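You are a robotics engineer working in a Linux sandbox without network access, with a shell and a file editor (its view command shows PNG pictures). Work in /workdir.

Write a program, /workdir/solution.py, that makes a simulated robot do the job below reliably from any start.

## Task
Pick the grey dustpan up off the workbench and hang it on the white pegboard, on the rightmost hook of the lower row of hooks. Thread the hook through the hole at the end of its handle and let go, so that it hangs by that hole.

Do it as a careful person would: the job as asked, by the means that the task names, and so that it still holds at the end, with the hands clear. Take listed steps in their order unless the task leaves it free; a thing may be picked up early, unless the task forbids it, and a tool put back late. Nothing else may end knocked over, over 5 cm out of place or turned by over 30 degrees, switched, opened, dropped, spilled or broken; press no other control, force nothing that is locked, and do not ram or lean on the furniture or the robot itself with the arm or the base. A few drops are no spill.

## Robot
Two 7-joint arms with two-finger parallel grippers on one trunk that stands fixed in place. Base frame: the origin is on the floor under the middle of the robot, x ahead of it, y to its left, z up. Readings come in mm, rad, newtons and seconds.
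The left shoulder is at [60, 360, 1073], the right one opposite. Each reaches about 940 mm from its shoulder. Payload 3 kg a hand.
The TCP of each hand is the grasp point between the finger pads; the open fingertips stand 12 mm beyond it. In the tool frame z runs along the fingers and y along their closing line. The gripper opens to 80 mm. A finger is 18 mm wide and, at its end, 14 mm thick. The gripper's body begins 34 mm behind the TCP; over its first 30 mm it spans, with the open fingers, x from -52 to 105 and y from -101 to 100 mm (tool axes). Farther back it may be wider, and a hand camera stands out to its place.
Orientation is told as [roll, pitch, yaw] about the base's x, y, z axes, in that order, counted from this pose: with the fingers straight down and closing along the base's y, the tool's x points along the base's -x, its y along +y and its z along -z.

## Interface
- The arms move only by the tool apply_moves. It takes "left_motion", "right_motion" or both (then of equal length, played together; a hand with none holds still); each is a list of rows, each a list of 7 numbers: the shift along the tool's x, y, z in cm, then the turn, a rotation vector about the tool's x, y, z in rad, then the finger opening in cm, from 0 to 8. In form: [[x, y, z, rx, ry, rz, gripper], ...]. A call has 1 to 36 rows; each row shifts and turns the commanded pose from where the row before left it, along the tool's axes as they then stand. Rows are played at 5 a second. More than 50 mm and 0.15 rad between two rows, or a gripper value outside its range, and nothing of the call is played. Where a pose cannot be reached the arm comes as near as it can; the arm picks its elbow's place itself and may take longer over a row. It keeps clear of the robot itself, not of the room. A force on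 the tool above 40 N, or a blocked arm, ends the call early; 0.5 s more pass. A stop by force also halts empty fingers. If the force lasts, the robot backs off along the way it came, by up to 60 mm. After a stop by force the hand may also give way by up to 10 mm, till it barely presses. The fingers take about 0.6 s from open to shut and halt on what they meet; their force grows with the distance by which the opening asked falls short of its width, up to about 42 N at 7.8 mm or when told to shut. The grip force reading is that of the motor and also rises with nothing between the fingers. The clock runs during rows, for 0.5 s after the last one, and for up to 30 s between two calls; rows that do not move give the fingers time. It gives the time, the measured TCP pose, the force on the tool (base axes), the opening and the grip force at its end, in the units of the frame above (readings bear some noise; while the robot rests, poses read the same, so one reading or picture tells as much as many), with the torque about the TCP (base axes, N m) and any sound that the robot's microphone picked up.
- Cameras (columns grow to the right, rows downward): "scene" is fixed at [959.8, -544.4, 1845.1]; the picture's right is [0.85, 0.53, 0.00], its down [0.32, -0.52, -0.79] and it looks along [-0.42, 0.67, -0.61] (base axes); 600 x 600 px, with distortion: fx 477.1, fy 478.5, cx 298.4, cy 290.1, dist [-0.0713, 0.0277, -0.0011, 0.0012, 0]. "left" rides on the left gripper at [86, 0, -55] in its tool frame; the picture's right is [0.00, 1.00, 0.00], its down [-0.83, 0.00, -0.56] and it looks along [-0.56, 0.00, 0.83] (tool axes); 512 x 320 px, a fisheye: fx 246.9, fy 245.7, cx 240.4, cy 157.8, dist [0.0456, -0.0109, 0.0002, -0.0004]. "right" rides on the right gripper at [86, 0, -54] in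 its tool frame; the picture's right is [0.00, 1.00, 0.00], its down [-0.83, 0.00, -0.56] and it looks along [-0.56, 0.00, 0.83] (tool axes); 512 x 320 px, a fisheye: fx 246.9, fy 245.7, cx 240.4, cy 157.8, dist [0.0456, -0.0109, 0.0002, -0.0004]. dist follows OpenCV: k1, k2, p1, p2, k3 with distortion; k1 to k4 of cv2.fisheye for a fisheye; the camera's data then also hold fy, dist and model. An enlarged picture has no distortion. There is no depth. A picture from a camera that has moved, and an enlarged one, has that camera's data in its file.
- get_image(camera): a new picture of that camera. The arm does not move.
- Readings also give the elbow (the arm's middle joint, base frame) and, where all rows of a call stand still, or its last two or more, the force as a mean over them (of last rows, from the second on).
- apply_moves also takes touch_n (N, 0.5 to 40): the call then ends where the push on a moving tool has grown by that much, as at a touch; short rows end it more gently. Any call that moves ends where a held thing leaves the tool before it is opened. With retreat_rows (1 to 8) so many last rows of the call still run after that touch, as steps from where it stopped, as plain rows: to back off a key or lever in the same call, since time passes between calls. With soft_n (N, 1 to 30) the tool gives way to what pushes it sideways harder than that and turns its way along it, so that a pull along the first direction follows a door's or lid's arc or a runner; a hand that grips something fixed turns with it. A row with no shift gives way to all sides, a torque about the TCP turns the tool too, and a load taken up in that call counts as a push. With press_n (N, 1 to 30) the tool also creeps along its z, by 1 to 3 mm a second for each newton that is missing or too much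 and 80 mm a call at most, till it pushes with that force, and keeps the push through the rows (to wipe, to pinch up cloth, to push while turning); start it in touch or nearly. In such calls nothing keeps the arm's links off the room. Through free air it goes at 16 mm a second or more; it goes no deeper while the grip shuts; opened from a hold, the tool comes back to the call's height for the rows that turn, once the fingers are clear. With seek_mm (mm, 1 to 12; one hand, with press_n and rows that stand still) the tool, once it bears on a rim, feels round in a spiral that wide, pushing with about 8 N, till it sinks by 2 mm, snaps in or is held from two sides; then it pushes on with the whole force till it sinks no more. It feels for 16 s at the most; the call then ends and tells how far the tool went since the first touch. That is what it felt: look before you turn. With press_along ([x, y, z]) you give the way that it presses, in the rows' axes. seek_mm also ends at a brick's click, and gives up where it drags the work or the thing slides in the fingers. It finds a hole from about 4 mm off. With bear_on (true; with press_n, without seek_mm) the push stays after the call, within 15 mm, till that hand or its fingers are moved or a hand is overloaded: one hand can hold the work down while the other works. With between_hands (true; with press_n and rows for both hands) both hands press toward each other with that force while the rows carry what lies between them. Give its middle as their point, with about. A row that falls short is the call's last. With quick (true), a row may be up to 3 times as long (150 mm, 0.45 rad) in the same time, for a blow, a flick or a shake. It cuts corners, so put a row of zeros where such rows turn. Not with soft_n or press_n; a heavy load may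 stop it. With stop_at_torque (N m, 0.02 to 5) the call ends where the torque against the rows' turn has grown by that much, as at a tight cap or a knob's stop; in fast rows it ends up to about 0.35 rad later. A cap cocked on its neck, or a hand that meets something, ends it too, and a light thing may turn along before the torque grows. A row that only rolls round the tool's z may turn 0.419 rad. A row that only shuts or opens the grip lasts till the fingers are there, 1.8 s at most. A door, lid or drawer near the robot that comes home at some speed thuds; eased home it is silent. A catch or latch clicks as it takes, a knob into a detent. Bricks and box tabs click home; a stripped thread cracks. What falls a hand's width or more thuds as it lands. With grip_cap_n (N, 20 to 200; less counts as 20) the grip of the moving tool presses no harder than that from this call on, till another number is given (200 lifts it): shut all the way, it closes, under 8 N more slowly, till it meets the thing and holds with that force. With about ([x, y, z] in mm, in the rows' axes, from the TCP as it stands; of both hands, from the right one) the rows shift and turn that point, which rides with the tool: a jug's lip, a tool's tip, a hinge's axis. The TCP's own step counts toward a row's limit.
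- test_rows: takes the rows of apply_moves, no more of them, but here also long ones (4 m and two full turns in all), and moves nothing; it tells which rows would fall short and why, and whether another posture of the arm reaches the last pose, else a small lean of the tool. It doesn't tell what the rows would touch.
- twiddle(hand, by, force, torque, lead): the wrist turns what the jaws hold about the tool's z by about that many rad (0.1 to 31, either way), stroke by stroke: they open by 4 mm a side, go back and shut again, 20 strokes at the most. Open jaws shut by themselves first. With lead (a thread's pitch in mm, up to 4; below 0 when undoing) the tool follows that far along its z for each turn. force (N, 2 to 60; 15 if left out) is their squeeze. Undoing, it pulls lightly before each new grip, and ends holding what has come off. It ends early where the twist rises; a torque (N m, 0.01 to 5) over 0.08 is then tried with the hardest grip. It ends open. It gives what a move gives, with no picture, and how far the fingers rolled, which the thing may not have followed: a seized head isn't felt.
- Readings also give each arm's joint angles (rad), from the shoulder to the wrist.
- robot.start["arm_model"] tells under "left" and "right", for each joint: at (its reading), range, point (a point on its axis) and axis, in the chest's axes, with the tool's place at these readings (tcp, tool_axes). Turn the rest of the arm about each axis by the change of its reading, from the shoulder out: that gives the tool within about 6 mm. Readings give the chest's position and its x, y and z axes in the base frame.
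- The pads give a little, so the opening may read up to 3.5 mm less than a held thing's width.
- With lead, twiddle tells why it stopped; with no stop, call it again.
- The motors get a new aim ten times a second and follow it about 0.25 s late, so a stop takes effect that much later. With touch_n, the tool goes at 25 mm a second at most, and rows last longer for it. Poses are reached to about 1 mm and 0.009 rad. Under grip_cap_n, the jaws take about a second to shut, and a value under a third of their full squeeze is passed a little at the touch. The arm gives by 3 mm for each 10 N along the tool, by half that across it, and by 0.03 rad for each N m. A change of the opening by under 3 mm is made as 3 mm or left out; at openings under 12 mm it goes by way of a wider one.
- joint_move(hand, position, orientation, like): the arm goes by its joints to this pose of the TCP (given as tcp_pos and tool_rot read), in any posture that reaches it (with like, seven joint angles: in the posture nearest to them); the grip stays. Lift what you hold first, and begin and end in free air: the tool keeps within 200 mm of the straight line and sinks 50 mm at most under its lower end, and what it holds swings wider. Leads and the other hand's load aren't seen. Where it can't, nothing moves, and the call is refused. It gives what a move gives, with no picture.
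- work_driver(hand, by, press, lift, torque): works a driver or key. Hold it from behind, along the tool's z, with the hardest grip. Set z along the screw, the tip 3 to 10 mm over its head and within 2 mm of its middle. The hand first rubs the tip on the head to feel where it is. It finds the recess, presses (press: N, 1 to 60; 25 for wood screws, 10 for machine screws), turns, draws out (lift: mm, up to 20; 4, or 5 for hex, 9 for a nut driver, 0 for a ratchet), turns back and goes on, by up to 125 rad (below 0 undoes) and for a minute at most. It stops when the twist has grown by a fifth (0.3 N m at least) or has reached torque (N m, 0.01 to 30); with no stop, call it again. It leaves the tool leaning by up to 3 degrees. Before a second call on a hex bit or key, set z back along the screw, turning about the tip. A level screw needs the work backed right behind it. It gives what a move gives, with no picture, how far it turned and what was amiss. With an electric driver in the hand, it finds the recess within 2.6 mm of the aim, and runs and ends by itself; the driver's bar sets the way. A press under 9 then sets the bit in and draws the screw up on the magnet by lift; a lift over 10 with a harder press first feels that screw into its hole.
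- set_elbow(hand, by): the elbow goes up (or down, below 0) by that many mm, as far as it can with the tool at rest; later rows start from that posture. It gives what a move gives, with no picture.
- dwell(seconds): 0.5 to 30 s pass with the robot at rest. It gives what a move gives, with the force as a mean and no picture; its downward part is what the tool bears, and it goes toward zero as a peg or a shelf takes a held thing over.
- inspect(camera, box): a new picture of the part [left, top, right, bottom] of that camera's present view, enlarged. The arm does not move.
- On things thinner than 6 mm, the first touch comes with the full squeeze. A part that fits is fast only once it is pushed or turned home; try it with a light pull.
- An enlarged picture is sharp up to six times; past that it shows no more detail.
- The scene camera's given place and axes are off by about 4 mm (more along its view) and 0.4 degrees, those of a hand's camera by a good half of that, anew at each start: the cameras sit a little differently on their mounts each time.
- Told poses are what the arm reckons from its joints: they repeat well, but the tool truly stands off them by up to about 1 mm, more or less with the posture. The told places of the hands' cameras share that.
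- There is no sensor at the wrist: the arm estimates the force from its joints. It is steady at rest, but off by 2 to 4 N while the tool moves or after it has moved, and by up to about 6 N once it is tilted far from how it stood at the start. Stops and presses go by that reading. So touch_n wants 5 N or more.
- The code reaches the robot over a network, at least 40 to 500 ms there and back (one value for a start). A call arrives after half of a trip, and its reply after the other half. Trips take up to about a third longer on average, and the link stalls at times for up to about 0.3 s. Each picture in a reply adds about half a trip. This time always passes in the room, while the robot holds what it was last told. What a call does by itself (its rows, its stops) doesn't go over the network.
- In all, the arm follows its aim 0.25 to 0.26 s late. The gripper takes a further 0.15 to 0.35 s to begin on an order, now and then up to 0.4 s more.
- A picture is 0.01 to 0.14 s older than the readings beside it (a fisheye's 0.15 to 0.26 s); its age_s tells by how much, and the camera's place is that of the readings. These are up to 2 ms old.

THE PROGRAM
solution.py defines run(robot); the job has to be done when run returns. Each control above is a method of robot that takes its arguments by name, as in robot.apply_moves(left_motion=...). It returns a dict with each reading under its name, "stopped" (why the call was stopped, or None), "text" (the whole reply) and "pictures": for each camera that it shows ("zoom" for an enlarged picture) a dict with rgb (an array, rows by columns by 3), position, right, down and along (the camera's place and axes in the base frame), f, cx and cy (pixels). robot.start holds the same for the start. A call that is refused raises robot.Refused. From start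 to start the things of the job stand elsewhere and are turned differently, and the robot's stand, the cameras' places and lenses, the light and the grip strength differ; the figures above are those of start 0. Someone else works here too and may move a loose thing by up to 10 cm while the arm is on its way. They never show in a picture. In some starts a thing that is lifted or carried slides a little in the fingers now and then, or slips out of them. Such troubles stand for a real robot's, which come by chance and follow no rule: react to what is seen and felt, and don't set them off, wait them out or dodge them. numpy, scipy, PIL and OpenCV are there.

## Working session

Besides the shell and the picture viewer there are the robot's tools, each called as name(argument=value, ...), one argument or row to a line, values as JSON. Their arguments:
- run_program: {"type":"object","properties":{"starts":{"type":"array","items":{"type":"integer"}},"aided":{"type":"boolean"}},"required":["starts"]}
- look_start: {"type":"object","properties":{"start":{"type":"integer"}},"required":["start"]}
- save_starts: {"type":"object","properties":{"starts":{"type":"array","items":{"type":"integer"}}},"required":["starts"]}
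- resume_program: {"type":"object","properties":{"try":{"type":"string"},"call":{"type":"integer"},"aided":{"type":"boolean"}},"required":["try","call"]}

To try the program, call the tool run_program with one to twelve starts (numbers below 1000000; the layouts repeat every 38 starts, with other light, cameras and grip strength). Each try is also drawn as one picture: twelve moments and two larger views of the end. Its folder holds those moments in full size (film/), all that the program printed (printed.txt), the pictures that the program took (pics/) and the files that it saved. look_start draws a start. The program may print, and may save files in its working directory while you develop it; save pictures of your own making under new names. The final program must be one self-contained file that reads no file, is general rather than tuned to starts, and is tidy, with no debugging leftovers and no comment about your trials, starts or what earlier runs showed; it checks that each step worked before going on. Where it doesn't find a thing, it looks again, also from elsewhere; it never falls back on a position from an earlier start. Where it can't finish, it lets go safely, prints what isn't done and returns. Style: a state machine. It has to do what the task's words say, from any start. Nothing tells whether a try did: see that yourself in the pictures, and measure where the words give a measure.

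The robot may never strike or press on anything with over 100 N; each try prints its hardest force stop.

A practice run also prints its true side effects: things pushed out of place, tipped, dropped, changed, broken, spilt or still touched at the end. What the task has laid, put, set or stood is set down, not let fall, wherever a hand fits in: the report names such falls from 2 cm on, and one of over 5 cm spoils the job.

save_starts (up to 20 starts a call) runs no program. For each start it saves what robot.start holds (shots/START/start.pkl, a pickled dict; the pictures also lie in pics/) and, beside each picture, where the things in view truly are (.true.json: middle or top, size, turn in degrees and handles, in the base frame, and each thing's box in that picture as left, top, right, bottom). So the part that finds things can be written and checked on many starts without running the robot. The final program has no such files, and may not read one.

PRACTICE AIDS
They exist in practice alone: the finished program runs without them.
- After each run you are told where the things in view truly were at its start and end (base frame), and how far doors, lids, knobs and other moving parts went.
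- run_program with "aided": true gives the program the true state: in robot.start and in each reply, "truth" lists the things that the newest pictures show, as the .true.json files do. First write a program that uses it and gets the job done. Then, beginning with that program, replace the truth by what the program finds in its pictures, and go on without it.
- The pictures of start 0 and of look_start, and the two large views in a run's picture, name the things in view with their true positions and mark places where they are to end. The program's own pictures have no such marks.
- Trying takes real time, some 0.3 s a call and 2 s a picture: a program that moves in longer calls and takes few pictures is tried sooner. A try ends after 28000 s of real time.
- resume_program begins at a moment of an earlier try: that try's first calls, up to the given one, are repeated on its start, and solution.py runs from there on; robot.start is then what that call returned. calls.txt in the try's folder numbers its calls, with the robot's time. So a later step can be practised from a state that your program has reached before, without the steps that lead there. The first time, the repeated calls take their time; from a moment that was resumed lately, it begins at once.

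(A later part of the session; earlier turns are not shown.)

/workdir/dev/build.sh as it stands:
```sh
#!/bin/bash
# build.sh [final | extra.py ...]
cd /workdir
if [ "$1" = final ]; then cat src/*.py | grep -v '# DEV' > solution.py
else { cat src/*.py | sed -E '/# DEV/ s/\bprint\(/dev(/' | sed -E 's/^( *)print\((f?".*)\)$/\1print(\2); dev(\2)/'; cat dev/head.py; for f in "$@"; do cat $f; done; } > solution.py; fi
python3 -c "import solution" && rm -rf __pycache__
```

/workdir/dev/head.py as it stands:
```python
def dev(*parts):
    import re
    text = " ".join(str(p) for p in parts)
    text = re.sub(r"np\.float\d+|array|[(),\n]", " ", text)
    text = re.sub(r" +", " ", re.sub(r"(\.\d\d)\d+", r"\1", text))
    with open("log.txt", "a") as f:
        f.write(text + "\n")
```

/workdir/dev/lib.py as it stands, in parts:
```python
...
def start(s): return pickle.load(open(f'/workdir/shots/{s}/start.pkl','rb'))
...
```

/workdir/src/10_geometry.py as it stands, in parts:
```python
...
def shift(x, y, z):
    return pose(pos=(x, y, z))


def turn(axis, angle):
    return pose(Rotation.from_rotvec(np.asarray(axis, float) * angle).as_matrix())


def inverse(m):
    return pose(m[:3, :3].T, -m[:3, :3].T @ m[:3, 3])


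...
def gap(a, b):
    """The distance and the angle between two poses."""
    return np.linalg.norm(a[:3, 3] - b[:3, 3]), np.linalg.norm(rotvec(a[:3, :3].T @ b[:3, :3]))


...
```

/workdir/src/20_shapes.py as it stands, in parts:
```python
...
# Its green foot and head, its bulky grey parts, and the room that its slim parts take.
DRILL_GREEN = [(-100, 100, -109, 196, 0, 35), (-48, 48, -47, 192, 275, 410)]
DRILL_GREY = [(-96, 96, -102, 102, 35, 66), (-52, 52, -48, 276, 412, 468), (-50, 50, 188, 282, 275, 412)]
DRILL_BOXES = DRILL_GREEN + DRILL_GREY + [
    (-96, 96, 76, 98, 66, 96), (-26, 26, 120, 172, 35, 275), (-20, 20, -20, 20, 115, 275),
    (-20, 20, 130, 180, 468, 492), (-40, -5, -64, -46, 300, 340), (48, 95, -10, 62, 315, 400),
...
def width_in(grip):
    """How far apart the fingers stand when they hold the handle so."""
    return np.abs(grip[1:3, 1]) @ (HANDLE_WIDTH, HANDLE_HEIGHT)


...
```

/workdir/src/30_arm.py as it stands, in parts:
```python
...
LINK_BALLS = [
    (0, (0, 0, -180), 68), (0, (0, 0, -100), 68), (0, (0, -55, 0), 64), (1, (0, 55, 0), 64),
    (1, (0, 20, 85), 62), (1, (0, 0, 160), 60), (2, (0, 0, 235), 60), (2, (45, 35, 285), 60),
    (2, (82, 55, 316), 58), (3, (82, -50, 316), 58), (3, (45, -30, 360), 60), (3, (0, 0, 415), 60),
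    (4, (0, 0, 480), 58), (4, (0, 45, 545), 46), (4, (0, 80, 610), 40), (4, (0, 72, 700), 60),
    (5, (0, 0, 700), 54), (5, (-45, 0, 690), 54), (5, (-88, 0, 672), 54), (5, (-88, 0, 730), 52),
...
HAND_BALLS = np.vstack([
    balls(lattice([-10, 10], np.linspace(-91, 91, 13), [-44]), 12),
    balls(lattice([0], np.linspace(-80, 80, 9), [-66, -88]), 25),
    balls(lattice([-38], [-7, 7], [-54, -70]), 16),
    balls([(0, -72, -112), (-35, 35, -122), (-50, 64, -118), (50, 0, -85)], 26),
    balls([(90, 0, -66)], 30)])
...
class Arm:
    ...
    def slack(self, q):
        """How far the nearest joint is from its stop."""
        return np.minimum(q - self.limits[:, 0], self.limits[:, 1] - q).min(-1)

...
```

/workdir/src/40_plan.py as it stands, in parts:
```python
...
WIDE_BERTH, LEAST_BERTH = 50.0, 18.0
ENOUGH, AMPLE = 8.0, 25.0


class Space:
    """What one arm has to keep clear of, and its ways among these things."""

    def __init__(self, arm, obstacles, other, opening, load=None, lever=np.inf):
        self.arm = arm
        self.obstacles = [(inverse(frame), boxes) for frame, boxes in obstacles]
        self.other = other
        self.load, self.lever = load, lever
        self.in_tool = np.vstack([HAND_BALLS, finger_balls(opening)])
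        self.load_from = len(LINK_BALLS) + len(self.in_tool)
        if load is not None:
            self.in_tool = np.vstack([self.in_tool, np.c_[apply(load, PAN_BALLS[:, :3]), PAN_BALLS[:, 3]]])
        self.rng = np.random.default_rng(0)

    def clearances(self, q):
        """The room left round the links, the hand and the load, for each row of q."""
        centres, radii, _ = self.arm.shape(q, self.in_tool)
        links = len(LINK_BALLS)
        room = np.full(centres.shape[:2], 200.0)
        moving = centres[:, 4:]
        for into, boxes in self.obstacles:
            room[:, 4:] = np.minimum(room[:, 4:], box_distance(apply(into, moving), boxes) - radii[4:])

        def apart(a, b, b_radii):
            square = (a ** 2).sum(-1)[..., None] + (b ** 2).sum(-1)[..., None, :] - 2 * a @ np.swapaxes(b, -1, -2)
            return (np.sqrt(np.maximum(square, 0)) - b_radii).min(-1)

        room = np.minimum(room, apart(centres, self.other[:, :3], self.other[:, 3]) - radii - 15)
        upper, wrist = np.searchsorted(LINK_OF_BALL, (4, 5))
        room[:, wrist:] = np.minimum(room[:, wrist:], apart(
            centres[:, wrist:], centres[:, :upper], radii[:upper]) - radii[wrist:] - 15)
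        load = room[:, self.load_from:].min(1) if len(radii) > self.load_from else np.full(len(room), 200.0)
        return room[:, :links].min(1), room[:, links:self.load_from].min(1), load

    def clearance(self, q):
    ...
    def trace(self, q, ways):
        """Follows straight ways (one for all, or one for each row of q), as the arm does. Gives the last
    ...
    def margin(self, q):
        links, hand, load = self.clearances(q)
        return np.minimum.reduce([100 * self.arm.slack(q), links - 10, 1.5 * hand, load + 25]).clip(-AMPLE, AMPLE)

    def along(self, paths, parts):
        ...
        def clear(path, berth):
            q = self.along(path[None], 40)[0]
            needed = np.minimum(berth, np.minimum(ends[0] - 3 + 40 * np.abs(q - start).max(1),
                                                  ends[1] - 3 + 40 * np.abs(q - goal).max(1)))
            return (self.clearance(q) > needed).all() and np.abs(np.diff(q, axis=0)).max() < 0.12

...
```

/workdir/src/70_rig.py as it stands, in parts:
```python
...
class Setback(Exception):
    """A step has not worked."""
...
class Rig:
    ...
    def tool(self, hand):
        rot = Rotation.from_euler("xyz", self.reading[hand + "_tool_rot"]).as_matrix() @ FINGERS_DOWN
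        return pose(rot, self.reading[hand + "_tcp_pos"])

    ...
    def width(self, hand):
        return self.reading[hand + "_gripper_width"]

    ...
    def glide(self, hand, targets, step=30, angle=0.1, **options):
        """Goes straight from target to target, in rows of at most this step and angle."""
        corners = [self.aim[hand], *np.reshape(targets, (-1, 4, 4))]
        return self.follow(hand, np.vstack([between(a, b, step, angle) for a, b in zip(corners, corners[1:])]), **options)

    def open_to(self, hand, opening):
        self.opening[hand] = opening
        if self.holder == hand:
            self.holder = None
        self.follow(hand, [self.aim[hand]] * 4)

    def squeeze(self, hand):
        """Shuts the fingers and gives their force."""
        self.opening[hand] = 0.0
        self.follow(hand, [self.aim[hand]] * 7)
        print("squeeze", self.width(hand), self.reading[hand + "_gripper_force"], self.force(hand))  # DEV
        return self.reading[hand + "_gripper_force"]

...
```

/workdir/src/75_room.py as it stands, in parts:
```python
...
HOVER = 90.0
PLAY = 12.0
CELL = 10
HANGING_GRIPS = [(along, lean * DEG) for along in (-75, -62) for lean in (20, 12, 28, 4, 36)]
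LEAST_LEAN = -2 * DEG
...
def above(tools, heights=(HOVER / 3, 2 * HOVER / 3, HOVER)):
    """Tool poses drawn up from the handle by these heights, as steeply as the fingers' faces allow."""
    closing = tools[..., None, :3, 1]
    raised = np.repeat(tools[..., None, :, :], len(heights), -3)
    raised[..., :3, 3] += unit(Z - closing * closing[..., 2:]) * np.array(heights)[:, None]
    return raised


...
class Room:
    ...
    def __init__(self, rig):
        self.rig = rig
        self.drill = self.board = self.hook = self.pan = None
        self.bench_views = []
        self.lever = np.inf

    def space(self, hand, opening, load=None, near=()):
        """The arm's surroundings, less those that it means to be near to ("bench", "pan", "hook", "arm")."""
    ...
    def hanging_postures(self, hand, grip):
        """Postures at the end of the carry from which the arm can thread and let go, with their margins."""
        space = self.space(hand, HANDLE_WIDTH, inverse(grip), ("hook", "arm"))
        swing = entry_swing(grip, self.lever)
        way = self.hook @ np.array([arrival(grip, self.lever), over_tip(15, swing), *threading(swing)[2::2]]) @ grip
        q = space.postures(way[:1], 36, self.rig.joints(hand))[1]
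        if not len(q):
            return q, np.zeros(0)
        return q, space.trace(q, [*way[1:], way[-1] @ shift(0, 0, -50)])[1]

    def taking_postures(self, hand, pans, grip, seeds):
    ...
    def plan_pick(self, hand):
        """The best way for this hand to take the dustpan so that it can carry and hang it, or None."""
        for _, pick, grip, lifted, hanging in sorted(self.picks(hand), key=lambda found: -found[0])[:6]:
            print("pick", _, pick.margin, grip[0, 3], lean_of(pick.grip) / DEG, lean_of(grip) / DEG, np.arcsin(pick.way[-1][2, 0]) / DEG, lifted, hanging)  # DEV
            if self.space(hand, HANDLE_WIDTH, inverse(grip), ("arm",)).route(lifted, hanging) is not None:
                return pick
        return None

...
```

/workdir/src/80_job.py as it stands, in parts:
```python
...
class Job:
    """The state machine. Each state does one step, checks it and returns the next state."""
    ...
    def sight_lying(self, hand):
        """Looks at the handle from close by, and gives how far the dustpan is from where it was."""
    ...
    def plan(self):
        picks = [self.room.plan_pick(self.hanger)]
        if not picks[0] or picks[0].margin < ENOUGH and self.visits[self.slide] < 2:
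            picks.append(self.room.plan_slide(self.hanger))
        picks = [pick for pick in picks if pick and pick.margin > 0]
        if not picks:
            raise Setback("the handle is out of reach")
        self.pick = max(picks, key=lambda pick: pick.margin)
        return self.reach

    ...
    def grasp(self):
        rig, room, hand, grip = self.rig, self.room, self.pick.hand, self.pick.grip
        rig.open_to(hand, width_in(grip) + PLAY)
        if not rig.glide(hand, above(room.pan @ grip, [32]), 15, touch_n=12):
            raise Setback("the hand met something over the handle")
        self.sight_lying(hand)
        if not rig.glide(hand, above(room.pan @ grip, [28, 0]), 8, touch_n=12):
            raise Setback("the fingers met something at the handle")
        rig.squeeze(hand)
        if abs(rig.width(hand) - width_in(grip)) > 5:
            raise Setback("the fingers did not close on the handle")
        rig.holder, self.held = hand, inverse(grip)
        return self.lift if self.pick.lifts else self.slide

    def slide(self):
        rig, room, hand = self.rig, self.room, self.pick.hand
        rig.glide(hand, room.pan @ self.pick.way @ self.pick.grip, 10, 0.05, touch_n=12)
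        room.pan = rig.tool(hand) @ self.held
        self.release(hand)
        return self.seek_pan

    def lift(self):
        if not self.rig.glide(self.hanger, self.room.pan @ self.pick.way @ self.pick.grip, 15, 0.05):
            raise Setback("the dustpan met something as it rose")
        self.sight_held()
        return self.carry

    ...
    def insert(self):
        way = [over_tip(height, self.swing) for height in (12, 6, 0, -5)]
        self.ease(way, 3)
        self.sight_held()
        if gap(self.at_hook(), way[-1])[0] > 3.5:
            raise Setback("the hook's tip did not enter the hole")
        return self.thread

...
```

```bash
cd /workdir && for r in 029_start107 029_start99; do echo "--- $r"; grep -E "^pick|^squeeze|^== (lift|carry)|^dropped|left_tcp_pos|stopped in row|^ grip|^moved" runs/$r/log.txt | cut -c1-200 | head -34; done; echo; sed -n '/== lift/,/== insert/p' runs/029_start101/log.txt | cut -c1-220
```

```text
--- 029_start107
squeeze 0.0 24.1 [ 1.2 2.1 -2. ]
pick 16.08 13.95 -75.0 19.99 19.99 27.43 [-0.19 0.04 0.64 2.3 -0.66 -0.03 -2.53] [-0.45 -0.16 0.31 1.64 -0.58 1.03 -2.12]
moved 4.36 0.00 
moved 0.37 0.00 
squeeze 22.0 34.9 [ 0.2 -0.1 -1.4]
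== lift 111.0
dropped: time_s: 112.9 left_tcp_pos: [629.6 18.1 979.7] left_tool_rot: [0.00 0.57 2.64] left_ft_force: [-0.1 -0.6 -0.9] left_ft_torque: [0.13 0.17 -0.04] left_gripper_width: 0.0 left_gripper_force: 26
pick 20.47 16.16 -75.0 19.99 19.99 27.43 [-0.19 0.03 0.65 2.31 -0.62 -0.03 -2.56] [-0.45 -0.16 0.31 1.64 -0.58 1.03 -2.12]
moved 1.92 0.00 
moved 0.74 0.00 
squeeze 22.0 34.9 [-0.7 1. -0.5]
== lift 152.5
dropped: time_s: 154.1 left_tcp_pos: [630.6 16.1 967.7] left_tool_rot: [-0.00 0.52 2.64] left_ft_force: [2.2 0.2 -0.5] left_ft_torque: [0.07 0.35 -0.23] left_gripper_width: 0.0 left_gripper_force: 27.
pick 21.79 17.16 -75.0 19.99 19.99 27.43 [-0.18 0.03 0.64 2.31 -0.64 -0.02 -2.54] [-0.45 -0.16 0.31 1.64 -0.58 1.03 -2.12]
moved 1.85 0.00 
moved 0.47 0.00 
squeeze 22.0 34.8 [-0.5 0.5 -0.2]
== lift 193.7
 grip [-74.73 0.16 -9.28] lean 20.64 hole [ 378.83 -475.38 -264.77] F [ 0.28 0.85 -3.8 ] lag [ 0.15 1.68 -0.61]
== carry 200.4
 grip [-74.89 0.62 -9.63] lean 20.40 hole [ 261.44 -228.46 -197.98] F [-0.5 1.34 -4.7 ] lag [-0.43 -0.01 -1.82]
 grip [-74.64 0.83 -8.94] lean 20.59 hole [ 165.01 -133.68 -122.63] F [-0.07 1.2 -5.4 ] lag [-0.36 0.95 -1.52]
 grip [-74.44 0.85 -8.91] lean 20.58 hole [ 78.72 -123.97 -30.35] F [ 0.92 0.78 -5.3 ] lag [-1.36 1.18 -1.81]
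 grip [-74.71 0.54 -8.9 ] lean 20.48 hole [ -1.63 -67.37 60.55] F [-0.43 1.41 -5.8 ] lag [-1.72 0.91 -2.57]
 grip [-74.49 0.52 -8.61] lean 20.52 hole [ 0.87 -21.23 35.2 ] F [ 0.99 0.85 -5.8 ] lag [0.24 0.03 0.7 ]
 grip [-74.62 0.73 -8.7 ] lean 20.43 hole [ 0.78 -17.06 29.1 ] F [ 1.34 0.35 -5.4 ] lag [ 0.35 -0.18 -0.52]
 grip [-74.95 0.3 -8.69] lean 20.49 hole [-0.55 -5.82 14.23] F [ 0.92 0.35 -4.2 ] lag [-0.3 0.14 0.43]
 grip [-74.84 0.94 -9.58] lean 19.71 hole [-0.53 12.81 0.73] F [-0.14 1.98 -8.4 ] lag [-0.94 0.73 0.6 ]
--- 029_start99
squeeze 0.0 28.9 [-0.1 -0.4 3. ]
pick 28.19 25.0 -75.0 19.99 19.99 11.42 [ 0.06 0.73 0.92 1.61 -0.87 0.6 -2.73] [-0.26 -0.26 0.32 1.68 -0.6 1.23 -1.99]
moved 3.25 0.00 
moved 0.21 0.00 
squeeze 22.0 36.9 [ 0.3 -0.3 0.4]
== lift 95.7
 grip [-74.36 0.14 -8.99] lean 20.90 hole [ 499.96 -571. -345.86] F [ 0.99 -1.42 -1.8 ] lag [-0.41 0.04 0.18]
== carry 99.1
dropped: time_s: 104.2 left_tcp_pos: [586.8 -192.7 1134.7] left_tool_rot: [0.04 0.65 2.49] left_ft_force: [0.7 -1.5 0.7] left_ft_torque: [0.3 0.04 0.05] left_gripper_width: 0.0 left_gripper_force: 25.
pick 30.78 25.0 -75.0 19.99 19.99 11.42 [ 0.27 0.67 0.69 1.57 -0.75 0.57 -2.63] [-0.13 -0.25 0.21 1.68 -0.64 1.24 -1.97]
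moved 5.55 0.00 
moved 0.13 0.00 
squeeze 22.0 36.9 [ 0.5 -0.6 1.3]
== lift 137.3
 grip [-75.52 0.4 -9.01] lean 20.32 hole [ 515.67 -578.36 -345.78] F [ 1.91 0.77 -0.2 ] lag [ 0.61 -0.45 -0.69]
== carry 140.7
 grip [-75.6 -0.17 -9.22] lean 20.25 hole [ 466.44 -531.5 -79.67] F [ 0.63 -1.63 -0.7 ] lag [ 1.46 -0.47 -0.74]
 grip [-75.72 0.04 -9.33] lean 19.86 hole [ 369.79 -371.56 -3.36] F [ 0.14 -0.71 -0.6 ] lag [ 0.68 -0.59 0.34]
 grip [-76.23 0.1 -8.66] lean 19.93 hole [ 153.86 -165.38 62.3 ] F [-1.06 -1.2 1.1 ] lag [-0.2 -2.48 1.74]
 grip [-76.32 -0.59 -8.03] lean 19.73 hole [ -0.74 -70.68 66.42] F [-0.99 -0.99 1. ] lag [ 0.33 -2.88 3.08]
 grip [-76.16 -0.57 -8.05] lean 19.80 hole [ 0.78 -22.11 34.51] F [ 0.78 -0.07 -0.3 ] lag [-0.44 -0.79 -0.22]
 grip [-76.37 -0.41 -8.3 ] lean 19.79 hole [ 1.07 -16.83 30.03] F [-0. -0.42 -0.1 ] lag [0.4 0.05 0.37]
 grip [-76.49 -0.34 -8.19] lean 19.85 hole [-0.17 -6.08 13.33] F [0.07 0.21 0.8 ] lag [-0.18 -0.01 -0.31]
 grip [-76.09 -0.15 -8.69] lean 19.85 hole [ 0.07 13.88 -0.91] F [-1.48 0.5 1.3 ] lag [ 0.06 0.45 -0.51]

== lift 107.7
held 0.81
 grip [-75.03 -1.49 -9.35] lean 9.70 hole [ 279.04 -531.24 -206.81] F [-0.92 0.78 -2.9 ] lag [-0.64 0.38 0.64]
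== carry 113.7
hang margins 25.0 25.0 [-1.45 -0.24 1.22 1.6 -0.38 0.9 -2.17]
transport [ 51. 66. 82. 97. 112. 128. 85. 55. 66. 85. 80. 93. 87. 81. 73. 65. 56. 47. 66. 90. 94. 65. 50. 40.] [0. 0. 0. 0. 0. 0. 0. 0. 0. 0. 0. 0. 0. 0. 0. 0. 0. 0. 0. 0. 0. 0. 0. 0.]
 astray 6.66 [-1.6 0.28 2.14 2.18 -0.69 0.23 -2.64] [-1.64 0.26 2.18 2.19 -0.65 0.22 -2.67]
held 0.81
 grip [-75.1 -1.44 -8.86] lean 9.71 hole [ 315.47 -476.85 -114.42] F [-0.85 -0.14 -2.6 ] lag [0.03 0.44 0.71]
 astray 7.41 [-1.84 0.08 2. 1.83 -0.73 0.57 -2.3 ] [-1.72 0.11 1.9 1.83 -0.77 0.59 -2.28]
held 0.81
 grip [-75.48 -1.03 -8.85] lean 9.48 hole [ 205.36 -171.75 -38.68] F [ 0. -0.14 -3.3 ] lag [-0.7 0.71 0.23]
 astray 8.47 [-1.8 -0.06 2. 1.67 -0.68 0.79 -2.12] [-1.62 -0.08 1.81 1.67 -0.62 0.77 -2.15]
held 0.79
 grip [-75.52 -1.05 -9.01] lean 9.52 hole [ 221.68 -191.82 -8.64] F [-1.34 0.21 -3.6 ] lag [0.28 0.7 0.52]
 astray 93.07 [-1.99 0.13 2.03 1.55 -0.86 1.09 -1.94] [-1.45 -0.24 1.22 1.6 -0.38 0.9 -2.17]
refused [-1.99 0.13 2.03 1.55 -0.86 1.09 -1.94] [-1.45 -0.24 1.22 1.6 -0.38 0.9 -2.17]
swing stopped: None [-1.99 0.13 2.03 1.55 -0.87 1.09 -1.94] [-1.45 -0.24 1.22 1.6 -0.38 0.9 -2.17]
== carry 136.5
hang margins 25.0 25.0 [-1.87 0.17 1.95 1.55 -0.91 1.13 -1.92]
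transport [42. 44. 46. 48. 50. 52. 56. 59. 62. 65. 69. 72. 72. 71. 71. 71. 71. 71. 65. 60. 55. 50. 45. 40.] [0. 0. 0. 0. 0. 0. 0. 0. 0. 0. 0. 0. 0. 0. 0. 0. 0. 0. 0. 0. 0. 0. 0. 0.]
 astray 2.41 [-1.95 0.13 2.02 1.55 -0.85 1.07 -1.97] [-1.95 0.12 2.02 1.55 -0.85 1.07 -1.96]
held 0.78
 grip [-75.68 -0.93 -8.68] lean 9.42 hole [ 27.82 -79.87 65.52] F [-1.63 1.76 -4.4 ] lag [-0.45 0.29 0.53]
 astray 5.26 [-1.92 0.13 2.05 1.52 -0.85 1.12 -1.97] [-1.89 0.14 2.03 1.53 -0.87 1.12 -1.96]
held 0.81
 grip [-75.55 -0.74 -8.49] lean 9.31 hole [ 44.03 -99.34 77.17] F [-0.99 1.69 -3.3 ] lag [-0.42 0.5 0.96]
 astray 7.40 [-1.91 0.11 2.03 1.53 -0.83 1.1 -1.97] [-1.87 0.14 2. 1.54 -0.86 1.1 -1.96]
held 0.80
 grip [-75.43 -0.6 -8.49] lean 9.32 hole [ 49.2 -97.75 71.35] F [-1.84 0.99 -3.4 ] lag [0.14 0.76 0.96]
 astray 10.84 [-1.98 0.13 2.03 1.55 -0.87 1.1 -1.94] [-1.87 0.17 1.95 1.55 -0.91 1.13 -1.92]
held 0.80
 grip [-75.54 -0.73 -8.67] lean 9.30 hole [ 0.21 -67.88 64.25] F [ 0.49 0.35 -2.1 ] lag [-0.2 0.37 0.95]
== align 155.1
swing 3.95
held 0.81
 grip [-75.89 -0.78 -8.36] lean 9.07 hole [ -0.08 -18.27 36.96] F [-0. 1.7 -3.8] lag [-0.02 -0.32 -0.05]
sight [0.47] [-0.2 -0.8 0. ] [ 0.14 0.37 -0.3 ]
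 hook moved [-0.16 0.39 0.32]
held 0.81
 grip [-75.69 -0.89 -8.46] lean 9.03 hole [ 0.26 -14.45 30.69] F [ 0.91 1.77 -3.7 ] lag [ 0.23 0.75 -0.01]
sight [0.16] [-0.4 1.4 -0. ] [ 0.07 0.32 -0.25]
held 0.81
 grip [-75.65 -0.78 -8.56] lean 9.01 hole [ 1.02 -15.23 30.84] F [ 0.56 1.84 -3.7 ] lag [ 0.63 -0.31 0.01]
sight [0.34] [ 0.2 -0.1 0. ] [-0.09 0.15 0.02]
 hook moved [ 0.12 -0.03 -0.01]
== insert 166.9
```

```bash
cd /workdir && cat > dev/sub.py <<'E'
def sub(path,a,b):
    s=open(path).read(); assert s.count(a)==1,(path,a,s.count(a)); open(path,'w').write(s.replace(a,b))
E
python3 - <<'E'
import sys; sys.path.insert(0,'dev')
from sub import sub
sub('src/20_shapes.py','[(-100, 100, -109, 196, 0, 35),','[(-108, 108, -110, 196, 0, 40),')
sub('src/20_shapes.py','[(-96, 96, -102, 102, 35, 66),','[(-100, 100, -101, 102, 40, 49),')
sub('src/20_shapes.py','(-96, 96, 76, 98, 66, 96),','(-100, 100, 76, 102, 49, 96),')
sub('src/80_job.py','''        rig.open_to(hand, width_in(grip) + PLAY)
        if not rig.glide(hand, above(room.pan @ grip, [32]), 15, touch_n=12):
            raise Setback("the hand met something over the handle")
        self.sight_lying(hand)
        if not rig.glide(hand, above(room.pan @ grip, [28, 0]), 8, touch_n=12):
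            raise Setback("the fingers met something at the handle")
        rig.squeeze(hand)
        if abs(rig.width(hand) - width_in(grip)) > 5:
            raise Setback("the fingers did not close on the handle")
        rig.holder, self.held = hand, inverse(grip)
''','''        rig.open_to(hand, width_in(grip) + PLAY)
        if rig.glide(hand, above(room.pan @ grip, [32]), 15, touch_n=12):
            self.sight_lying(hand)
            rig.glide(hand, above(room.pan @ grip, [28, 0]), 8, touch_n=12)
        if gap(rig.tool(hand), room.pan @ grip)[0] > SHALLOWEST:
            room.blocked.append((room.pan @ grip)[:3, 3])
            raise Setback("the hand met something on its way to the handle")
        rig.squeeze(hand)
        if abs(rig.width(hand) - width_in(grip)) > 5:
            raise Setback("the fingers did not close on the handle")
        rig.holder, self.held = hand, inverse(rig.aim[hand]) @ room.pan
''')
sub('src/80_job.py','''        rig.glide(hand, room.pan @ self.pick.way @ self.pick.grip, 10, 0.05, touch_n=12)
''','''        rig.glide(hand, room.pan @ self.pick.way @ inverse(self.held), 10, 0.05, touch_n=12)
''')
sub('src/80_job.py','''self.room.pan @ self.pick.way @ self.pick.grip, 15, 0.05)''','''self.room.pan @ self.pick.way @ inverse(self.held), 15, 0.05)''')
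sub('src/80_job.py','''        if not picks:
            raise Setback("the handle is out of reach")
''','''        if not picks:
            self.room.blocked.clear()
            raise Setback("the handle is out of reach")
''')
sub('src/75_room.py','''PLAY = 12.0
''','''PLAY = 12.0
SHALLOWEST = 6.5
''')
sub('src/75_room.py','''        self.bench_views = []
''','''        self.bench_views = []
        self.blocked = []
''')
sub('src/75_room.py','''        if not len(q):
            return index, q, q, np.zeros(0)
        return index, q, *space.trace(q, above(pans[index] @ grip))
''','''        for place in self.blocked:
            free = np.linalg.norm((pans[index] @ grip)[:, :3, 3] - place, axis=1) > 9
            index, q = index[free], q[free]
        if not len(q):
            return index, q, q, np.zeros(0)
        return index, q, *space.trace(q, above(pans[index] @ grip))
''')
E
cat dev/t27.py; cat dev/x_once.py dev/head.py
```

```text
from env import *
import io,contextlib,types
from multiprocessing import Pool
cv2.setNumThreads(1)
def mk(s,F):
    st=lib.start(s); rig=Rig(types.SimpleNamespace(start=st)); R=Room(rig); R.hook,R.drill,R.pan,_=true_frames(s); R.pan=R.pan@shift(1.5,0,0); R.board=R.hook@shift(75,83,-292); R.lever=4*F
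    R.bench_views=[rig.view(c,st['pictures'][c]) for c in('scene',*HANDS)]
    return R,min(HANDS,key=lambda h:np.linalg.norm(rig.arms[h].shoulder-R.hook[:3,3]))
def f(a):
    s,F=a; R,hand=mk(s,F)
    with contextlib.redirect_stdout(io.StringIO()) as b:
        t=time.time(); p=R.plan_pick(hand); t1=time.time()
        if p is None or p.margin<8:
            sl=R.plan_slide(hand)
            if sl: R.pan=R.pan@sl.way[-1]; R.plan_pick(hand)
    import re
    return f'{s} F{F} {t1-t:.0f}s {time.time()-t1:.0f}s '+re.sub(r'(\.\d)\d+',r'\1',re.sub(r'np.float\d+|array|[\n(),\[\]]',' ',b.getvalue())).replace('   ',' ').replace('  ',' ').replace('  ',' ')
if __name__=='__main__':
  with Pool(2) as P:
    for l in P.imap(f,[(int(s),F) for s in sys.argv[1:] for F in(20,36)]): print(l)
MOST_VISITS = 2


def dev(*parts):
    import re
    text = " ".join(str(p) for p in parts)
    text = re.sub(r"np\.float\d+|array|[(),\n]", " ", text)
    text = re.sub(r" +", " ", re.sub(r"(\.\d\d)\d+", r"\1", text))
    with open("log.txt", "a") as f:
        f.write(text + "\n")
```

```bash
cd /workdir/dev && OMP_NUM_THREADS=1 timeout 570 python3 t27.py $(seq 0 37) > /tmp/t27.txt 2>&1; python3 - <<'E'
import re
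for l in open('/tmp/t27.txt'):
    t=l.split(); out=t[:4]
    for m in re.finditer(r'pick (\S+) (\S+) (\S+) (\S+) (\S+) (\S+)|slide (\S+) (\S+) +(\S+) +(\S+)?',l):
        out.append('P(m%s a%s l%s k%s t%s)'%m.groups()[1:6] if m.group(1) else 'S(w%s %s m%s)'%m.groups()[7:10])
    s=' '.join(out)
    if 'S(' in s or s.count('P(')!=1 or float(re.search(r'P\(m(\S+)',s).group(1))<15: print(s)
print(sum(1 for _ in open('/tmp/t27.txt')))
E
```

```text
3 F20 2s 0s P(m14.7 a-75.0 l19.9 k19.9 t46.9)
3 F36 3s 0s P(m14.7 a-75.0 l19.9 k19.9 t13.7)
8 F20 0s 4s S(w14.6 'right' m14.6) P(m16.4 a-75.0 l19.9 k19.9 t46.9)
8 F36 0s 4s S(w14.6 'right' m14.6) P(m14.7 a-75.0 l19.9 k19.9 t13.7)
17 F20 2s 0s P(m8.2 a-75.0 l4.0 k4.0 t46.9)
24 F20 1s 8s S(w25.0 'left' m1.2) P(m25.0 a-75.0 l19.9 k19.9 t46.9)
24 F36 1s 7s S(w25.0 'left' m1.2) P(m25.0 a-75.0 l19.9 k19.9 t13.7)
26 F20 0s 8s S(w25.0 'left' m25.0) P(m25.0 a-75.0 l28.0 k23.8 t36.9)
26 F36 0s 7s S(w25.0 'left' m25.0) P(m25.0 a-75.0 l19.9 k19.9 t13.7)
28 F20 3s 7s P(m10.6 a-75.0 l36.0 k1.8 t6.9) S(w6.7 'right' m6.7) P(m22.6 a-75.0 l28.0 k13.8 t26.9)
32 F20 1s 8s S(w25.0 'left' m-0.0) P(m25.0 a-75.0 l19.9 k19.9 t46.9)
32 F36 1s 8s S(w25.0 'left' m-0.0) P(m25.0 a-75.0 l19.9 k19.9 t13.7)
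36 F20 2s 6s P(m2.8 a-75.0 l4.0 k4.0 t46.9) S(w18.0 'right' m4.7) P(m20.0 a-75.0 l28.0 k28.0 t46.9)
36 F36 2s 18s P(m5.7 a-75.0 l4.0 k4.0 t3.7) S(w25.0 'right' m0.9) P(m25.0 a-75.0 l12.0 k12.0 t3.7) P(m23.0 a-75.0 l19.9 k19.9 t3.7) P(m18.1 a-75.0 l12.0 k12.0 t13.7) P(m20.9 a-62.0 l19.9 k17.1 t3.8) P(m16.9 a-75.0 l4.0 k4.0 t13.7) P(m21.0 a-62.0 l12.0 k12.0 t13.8)
37 F36 2s 0s P(m14.6 a-75.0 l19.9 k19.9 t13.7)
76
```

```bash
cd /workdir && python3 - <<'E'
import sys; sys.path.insert(0,'dev')
from sub import sub
sub('src/75_room.py','''SHALLOWEST = 6.5
''','')
sub('src/40_plan.py','''ENOUGH, AMPLE = 8.0, 25.0
''','''ENOUGH, AMPLE = 8.0, 25.0

# The fingers feel their way down to the handle, and may stop so far short of the planned grip.
SHALLOWEST = 6.5
''')
sub('src/40_plan.py','''"""The room left round the links, the hand and the load, for each row of q."""''','''"""The room left round the links, the hand, the fingers and the load, for each row of q."""''')
sub('src/40_plan.py','''        links = len(LINK_BALLS)
        room =''','''        room =''')
sub('src/40_plan.py','''        load = room[:, self.load_from:].min(1) if len(radii) > self.load_from else np.full(len(room), 200.0)
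        return room[:, :links].min(1), room[:, links:self.load_from].min(1), load
''','''        return [part.min(1, initial=200.0) for part in np.split(room, self.parts, axis=1)]
''')
sub('src/40_plan.py','''        self.load_from = len(LINK_BALLS) + len(self.in_tool)
''','''        self.parts = len(LINK_BALLS) + np.array([0, len(HAND_BALLS), len(self.in_tool)])
''')
sub('src/40_plan.py','''        links, hand, load = self.clearances(q)
        return np.minimum.reduce([100 * self.arm.slack(q), links - 10, 1.5 * hand, load + 25]).clip(-AMPLE, AMPLE)
''','''        links, hand, fingers, load = self.clearances(q)
        return np.minimum.reduce([100 * self.arm.slack(q), links - 10, 1.5 * hand, 1.5 * (fingers + SHALLOWEST),
                                  load + 25]).clip(-AMPLE, AMPLE)
''')
E
cat > dev/t27s.py <<'E'
import re
for l in open('/tmp/t27.txt'):
    t=l.split(); out=t[:4]
    for m in re.finditer(r'pick (\S+) (\S+) (\S+) (\S+) (\S+) (\S+)|slide (\S+) (\S+) +(\S+) +(\S+)?',l):
        out.append('P(m%s a%s l%s k%s t%s)'%m.groups()[1:6] if m.group(1) else 'S(w%s %s m%s)'%m.groups()[7:10])
    s=' '.join(out)
    if 'S(' in s or s.count('P(')!=1 or float(re.search(r'P\(m(\S+)',s).group(1))<15: print(s[:200])
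E
cd dev; OMP_NUM_THREADS=1 timeout 570 python3 t27.py 3 8 17 24 26 28 31 32 36 37 > /tmp/t27.txt 2>&1; python3 t27s.py; grep -E "^(24|32) F36" /tmp/t27.txt | cut -c1-400
```

```text
8 F20 0s 5s S(w14.8 'right' m14.8) P(m16.4 a-75.0 l19.9 k19.9 t46.9)
8 F36 0s 5s S(w14.8 'right' m14.8) P(m16.2 a-75.0 l12.0 k12.0 t13.7)
17 F20 2s 0s P(m8.2 a-75.0 l4.0 k4.0 t46.9)
24 F20 1s 8s S(w25.0 'left' m10.9) P(m25.0 a-75.0 l19.9 k19.9 t46.9)
24 F36 1s 7s S(w25.0 'left' m10.9) P(m25.0 a-75.0 l19.9 k19.9 t13.7)
26 F20 0s 9s S(w25.0 'left' m25.0) P(m25.0 a-75.0 l28.0 k23.8 t36.9)
26 F36 0s 8s S(w25.0 'left' m25.0) P(m25.0 a-75.0 l19.9 k19.9 t13.7)
28 F20 3s 7s P(m10.6 a-75.0 l36.0 k1.8 t6.9) S(w6.7 'right' m6.7) P(m22.6 a-75.0 l28.0 k13.8 t26.9)
32 F20 2s 9s P(m6.3 a-75.0 l19.9 k19.9 t46.9) S(w25.0 'left' m9.6) P(m25.0 a-75.0 l19.9 k19.9 t46.9)
32 F36 3s 8s P(m6.3 a-75.0 l19.9 k19.9 t13.7) S(w25.0 'left' m9.6) P(m25.0 a-75.0 l19.9 k19.9 t13.7)
36 F20 2s 6s P(m2.8 a-75.0 l4.0 k4.0 t46.9) S(w18.0 'right' m5.0) P(m25.0 a-75.0 l36.0 k21.8 t26.9)
36 F36 3s 20s P(m5.7 a-75.0 l4.0 k4.0 t3.7) S(w25.0 'right' m0.9) P(m25.0 a-75.0 l12.0 k12.0 t3.7) P(m23.0 a-75.0 l19.9 k19.9 t3.7) P(m25.0 a-62.0 l19.9 k17.1 t3.8) P(m25.0 a-62.0 l12.0 k9.1 t3.8) P(m
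37 F36 2s 0s P(m14.6 a-75.0 l19.9 k19.9 t13.7)
24 F36 1s 7s slide 2435 25.0 'left' 10.9 0.9 0. -0.1 -30.  -0.0 -0.9 -0.4 0.  -0.1 0.4 -0.8 -3.7 -6.7 21.3 0. 0. 0. 4.7 pick 30.1 25.0 -75.0 19.9 19.9 13.7 0.7 0.1 -0.1 1.9 -0.6 1.1 -1.1 0.5 -0.2 -0.4 1.6 -0.8 1.2 -1.9 
32 F36 3s 8s pick 7.3 6.3 -75.0 19.9 19.9 13.7 0.6 0.0 -0.0 2.1 -0.7 0.7 -1.5 0.4 -0.2 -0.3 1.6 -0.7 1.2 -2. slide 4642 25.0 'left' 9.6 0.9 0. 0.1 -60.  0.0 -0.9 -0.4 0.  0.1 0.4 -0.8 -6.5 0. 0. 0. 0. 0. 9.4 pick 29.8 25.0 -75.0 19.9 19.9 13.7 0.6 0.0 -0.0 2.1 -0.7 0.8 -1.4 0.4 -0.2 -0.3 1.6 -0.7 1.2 -2. 
```

```bash
cd /workdir && cat > dev/x_moved.py <<'E'


_plan, _find = Job.plan, find_pan
_blind = [0]


def plan(self):
    if self.visits[self.plan] == 1:
        rng = np.random.default_rng(int(self.rig.robot.start["pictures"]["scene"]["rgb"].sum()))
        for _ in range(8):
            true = self.room.pan
            a = rng.uniform(0, 6.28)
            self.room.pan = shift(*(rng.uniform(50, 100) * np.array([np.cos(a), np.sin(a), 0]))) @ true @ shift(-160, 0, 0) @ turn(Z, rng.uniform(-.25, .25)) @ shift(160, 0, 0)
            pick = self.room.plan_pick(self.hanger)
            if pick and pick.margin > ENOUGH:
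                break
            self.room.pan = true
        _blind[0] = int(rng.choice([0, 0, 2, 4]))
        dev("fake", gap(true, self.room.pan), _blind)
    return _plan(self)


def find_pan(views):
    found = _find(views)
    dev("found", None if found is None else found[:3, 3])
    if _blind[0]:
        _blind[0] -= 1
        return None
    return found


Job.plan = plan
E
dev/build.sh dev/x_moved.py
```

```text
(no output)
```

run_program(
  starts=[77,78,81,88,114,117,118,146],
)

```text
start 77: the program ran to its end; ended at 166 s after 121 calls; force stops 0; side effects: none; picture: runs/030_start77/film.png
truly, at the start (base frame, mm): dustpan middle [470.0, -2.0, 912.0], turned -99.0 degrees; bottom right pegboard hook top [663.0, 566.0, 1403.0], turned -45.0 degrees; borer switch middle [692.0, 16.0, 1200.0], turned to -12.0 degrees (shut -12.0, open 12.0)
truly, at the end (base frame, mm): dustpan middle [664.0, 533.0, 1244.0], turned -108.0 degrees; bottom right pegboard hook top [663.0, 566.0, 1403.0], turned -45.0 degrees; cloth tape reel middle [528.0, 712.0, 1232.0], turned -45.0 degrees
truly, parts that move: borer switch turns from -12 (shut) to 12 (open) degrees: -12 at the start, -12 to -12 on the way, -12 at the end; borer spindle slides from 0 (shut) to 55 (open) mm: -0 at the start, -0 to -0 on the way, -0 at the end; borer feed lever turns from 0 (shut) to 80 (open) degrees: -0 at the start, -0 to -0 on the way, -0 at the end
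reach: the dustpan is no longer where it was
Done: the dustpan hangs by its hole on the rightmost hook of the lower row.

start 78: the program ran to its end; ended at 196 s after 135 calls; force stops 0; side effects: none; picture: runs/030_start78/film.png
truly, at the start (base frame, mm): dustpan middle [429.0, -149.0, 912.0], turned -144.0 degrees; bottom right pegboard hook top [627.0, 390.0, 1403.0], turned -45.0 degrees; cloth tape reel middle [493.0, 535.0, 1232.0], turned -45.0 degrees; borer switch middle [656.0, -161.0, 1200.0], turned to -12.0 degrees (shut -12.0, open 12.0)
truly, at the end (base frame, mm): dustpan middle [630.0, 357.0, 1244.0], turned -107.0 degrees; bottom right pegboard hook top [627.0, 390.0, 1403.0], turned -45.0 degrees; cloth tape reel middle [493.0, 535.0, 1232.0], turned -45.0 degrees; cork block middle [394.0, 634.0, 1223.0], turned -38.0 degrees; masking tape reel middle [302.0, 726.0, 1226.0], turned -45.0 degrees
truly, parts that move: borer switch turns from -12 (shut) to 12 (open) degrees: -12 at the start, -12 to -12 on the way, -12 at the end; borer feed lever turns from 0 (shut) to 80 (open) degrees: -0 at the start, -0 to -0 on the way, -0 at the end; borer spindle slides from 0 (shut) to 55 (open) mm: -0 at the start, -0 to -0 on the way, -0 at the end
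reach: the dustpan is no longer where it was
lift: the dustpan slipped out of the fingers
Done: the dustpan hangs by its hole on the rightmost hook of the lower row.

start 81: the program ran to its end; ended at 280 s after 197 calls; force stops 0; side effects: none; picture: runs/030_start81/film.png
truly, at the start (base frame, mm): dustpan middle [511.0, -99.0, 912.0], turned 173.0 degrees; bottom right pegboard hook top [663.0, 566.0, 1403.0], turned -45.0 degrees; borer feed lever middle [775.0, -50.0, 1298.0], turned to -0.0 degrees (shut 0.0, open 80.0); borer switch middle [692.0, 16.0, 1200.0], turned to -12.0 degrees (shut -12.0, open 12.0); cloth tape reel middle [528.0, 712.0, 1232.0], turned -45.0 degrees
truly, at the end (base frame, mm): dustpan middle [666.0, 535.0, 1243.0], turned -106.0 degrees; bottom right pegboard hook top [663.0, 566.0, 1403.0], turned -45.0 degrees; cloth tape reel middle [528.0, 712.0, 1232.0], turned -45.0 degrees
truly, parts that move: borer feed lever turns from 0 (shut) to 80 (open) degrees: -0 at the start, -0 to -0 on the way, -0 at the end; borer switch turns from -12 (shut) to 12 (open) degrees: -12 at the start, -12 to -12 on the way, -12 at the end; borer spindle slides from 0 (shut) to 55 (open) mm: -0 at the start, -0 to -0 on the way, -0 at the end
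reach: the dustpan is no longer where it was
seek_pan: the dustpan is not in view on the bench
seek_pan: the dustpan is not in view on the bench
seek_pan: the dustpan is not in view on the bench
seek_pan: the dustpan is not in view on the bench
lift: the dustpan slipped out of the fingers
lift: the dustpan slipped out of the fingers
Done: the dustpan hangs by its hole on the rightmost hook of the lower row.

start 88: the program ran to its end; ended at 202 s after 129 calls; force stops 0; side effects: none; picture: runs/030_start88/film.png
truly, at the start (base frame, mm): dustpan middle [441.0, -260.0, 912.0], turned -174.0 degrees; bottom right pegboard hook top [819.0, -68.0, 1403.0], turned -90.0 degrees; borer switch middle [450.0, -478.0, 1200.0], turned to -12.0 degrees (shut -12.0, open 12.0); borer feed lever middle [463.0, -583.0, 1298.0], turned to -0.0 degrees (shut 0.0, open 80.0)
truly, at the end (base frame, mm): dustpan middle [798.0, -93.0, 1244.0], turned -153.0 degrees; bottom right pegboard hook top [819.0, -68.0, 1403.0], turned -90.0 degrees; borer feed lever middle [463.0, -583.0, 1298.0], turned to -0.0 degrees (shut 0.0, open 80.0); borer switch middle [450.0, -478.0, 1200.0], turned to -12.0 degrees (shut -12.0, open 12.0); borer spindle middle [500.0, -500.0, 1110.0], slid to -0.0 (shut 0.0, open 55.0); forty millimetre screws drawer middle [315.0, 815.0, 1286.0], slid to 0.0 (shut 0.0, open 125.0)
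truly, parts that move: borer switch turns from -12 (shut) to 12 (open) degrees: -12 at the start, -12 to -12 on the way, -12 at the end; borer feed lever turns from 0 (shut) to 80 (open) degrees: -0 at the start, -0 to -0 on the way, -0 at the end; first aid cabinet door turns from 0 (shut) to 105 (open) degrees: 0 at the start, 0 to 0 on the way, 0 at the end; forty millimetre screws drawer slides from 0 (shut) to 125 (open) mm: 0 at the start, 0 to 0 on the way, 0 at the end; borer spindle slides from 0 (shut) to 55 (open) mm: -0 at the start, -0 to -0 on the way, -0 at the end
reach: the dustpan is no longer where it was
Done: the dustpan hangs by its hole on the rightmost hook of the lower row.

start 114: the program ran to its end; ended at 266 s after 151 calls; force stops 0; side effects: none; picture: runs/030_start114/film.png
truly, at the start (base frame, mm): dustpan middle [494.0, -1.0, 912.0], turned 106.0 degrees; bottom right pegboard hook top [698.0, 602.0, 1403.0], turned -45.0 degrees
truly, at the end (base frame, mm): dustpan middle [701.0, 570.0, 1243.0], turned -108.0 degrees; bottom right pegboard hook top [698.0, 602.0, 1403.0], turned -45.0 degrees
truly, parts that move: borer switch turns from -12 (shut) to 12 (open) degrees: -12 at the start, -12 to -12 on the way, -12 at the end; borer feed lever turns from 0 (shut) to 80 (open) degrees: -0 at the start, -0 to -0 on the way, -0 at the end; borer spindle slides from 0 (shut) to 55 (open) mm: -0 at the start, -0 to -0 on the way, -0 at the end
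reach: the dustpan is no longer where it was
seek_pan: the dustpan is not in view on the bench
seek_pan: the dustpan is not in view on the bench
Done: the dustpan hangs by its hole on the rightmost hook of the lower row.

start 117: the program ran to its end; ended at 179 s after 120 calls; force stops 0; side effects: none; picture: runs/030_start117/film.png
truly, at the start (base frame, mm): dustpan middle [554.0, 43.0, 912.0], turned -164.0 degrees; bottom right pegboard hook top [698.0, 531.0, 1403.0], turned -45.0 degrees
truly, at the end (base frame, mm): dustpan middle [701.0, 499.0, 1244.0], turned -107.0 degrees; bottom right pegboard hook top [698.0, 531.0, 1403.0], turned -45.0 degrees; cloth tape reel middle [563.0, 677.0, 1232.0], turned -45.0 degrees
truly, parts that move: borer switch turns from -12 (shut) to 12 (open) degrees: -12 at the start, -12 to -12 on the way, -12 at the end; borer feed lever turns from 0 (shut) to 80 (open) degrees: -0 at the start, -0 to -0 on the way, -0 at the end; borer spindle slides from 0 (shut) to 55 (open) mm: -0 at the start, -0 to -0 on the way, -0 at the end
reach: the dustpan is no longer where it was
Done: the dustpan hangs by its hole on the rightmost hook of the lower row.

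start 118: the program ran to its end; ended at 255 s after 164 calls; force stops 0; side effects: none; picture: runs/030_start118/film.png
truly, at the start (base frame, mm): dustpan middle [595.0, -187.0, 912.0], turned 178.0 degrees; bottom right pegboard hook top [698.0, 531.0, 1403.0], turned -45.0 degrees
truly, at the end (base frame, mm): dustpan middle [701.0, 499.0, 1243.0], turned -109.0 degrees; bottom right pegboard hook top [698.0, 531.0, 1403.0], turned -45.0 degrees; cloth tape reel middle [564.0, 677.0, 1232.0], turned -45.0 degrees
truly, parts that move: borer switch turns from -12 (shut) to 12 (open) degrees: -12 at the start, -12 to -12 on the way, -12 at the end; borer spindle slides from 0 (shut) to 55 (open) mm: -0 at the start, -0 to -0 on the way, -0 at the end; borer feed lever turns from 0 (shut) to 80 (open) degrees: -0 at the start, -0 to -0 on the way, -0 at the end
reach: the dustpan is no longer where it was
seek_pan: the dustpan is not in view on the bench
seek_pan: the dustpan is not in view on the bench
seek_pan: the dustpan is not in view on the bench
seek_pan: the dustpan is not in view on the bench
Done: the dustpan hangs by its hole on the rightmost hook of the lower row.

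start 146: the program ran to its end; ended at 154 s after 123 calls; force stops 0; side effects: none; picture: runs/030_start146/film.png
truly, at the start (base frame, mm): dustpan middle [532.0, 56.0, 913.0], turned -153.0 degrees; bottom right pegboard hook top [698.0, 602.0, 1403.0], turned -45.0 degrees; borer feed lever middle [810.0, -14.0, 1298.0], turned to -0.0 degrees (shut 0.0, open 80.0)
truly, at the end (base frame, mm): dustpan middle [703.0, 571.0, 1243.0], turned -102.0 degrees; bottom right pegboard hook top [698.0, 602.0, 1403.0], turned -45.0 degrees
truly, parts that move: borer feed lever turns from 0 (shut) to 80 (open) degrees: -0 at the start, -0 to -0 on the way, -0 at the end; borer switch turns from -12 (shut) to 12 (open) degrees: -12 at the start, -12 to -12 on the way, -12 at the end; borer spindle slides from 0 (shut) to 55 (open) mm: -0 at the start, -0 to -0 on the way, -0 at the end
reach: the dustpan is no longer where it was
Done: the dustpan hangs by its hole on the rightmost hook of the lower row.
```

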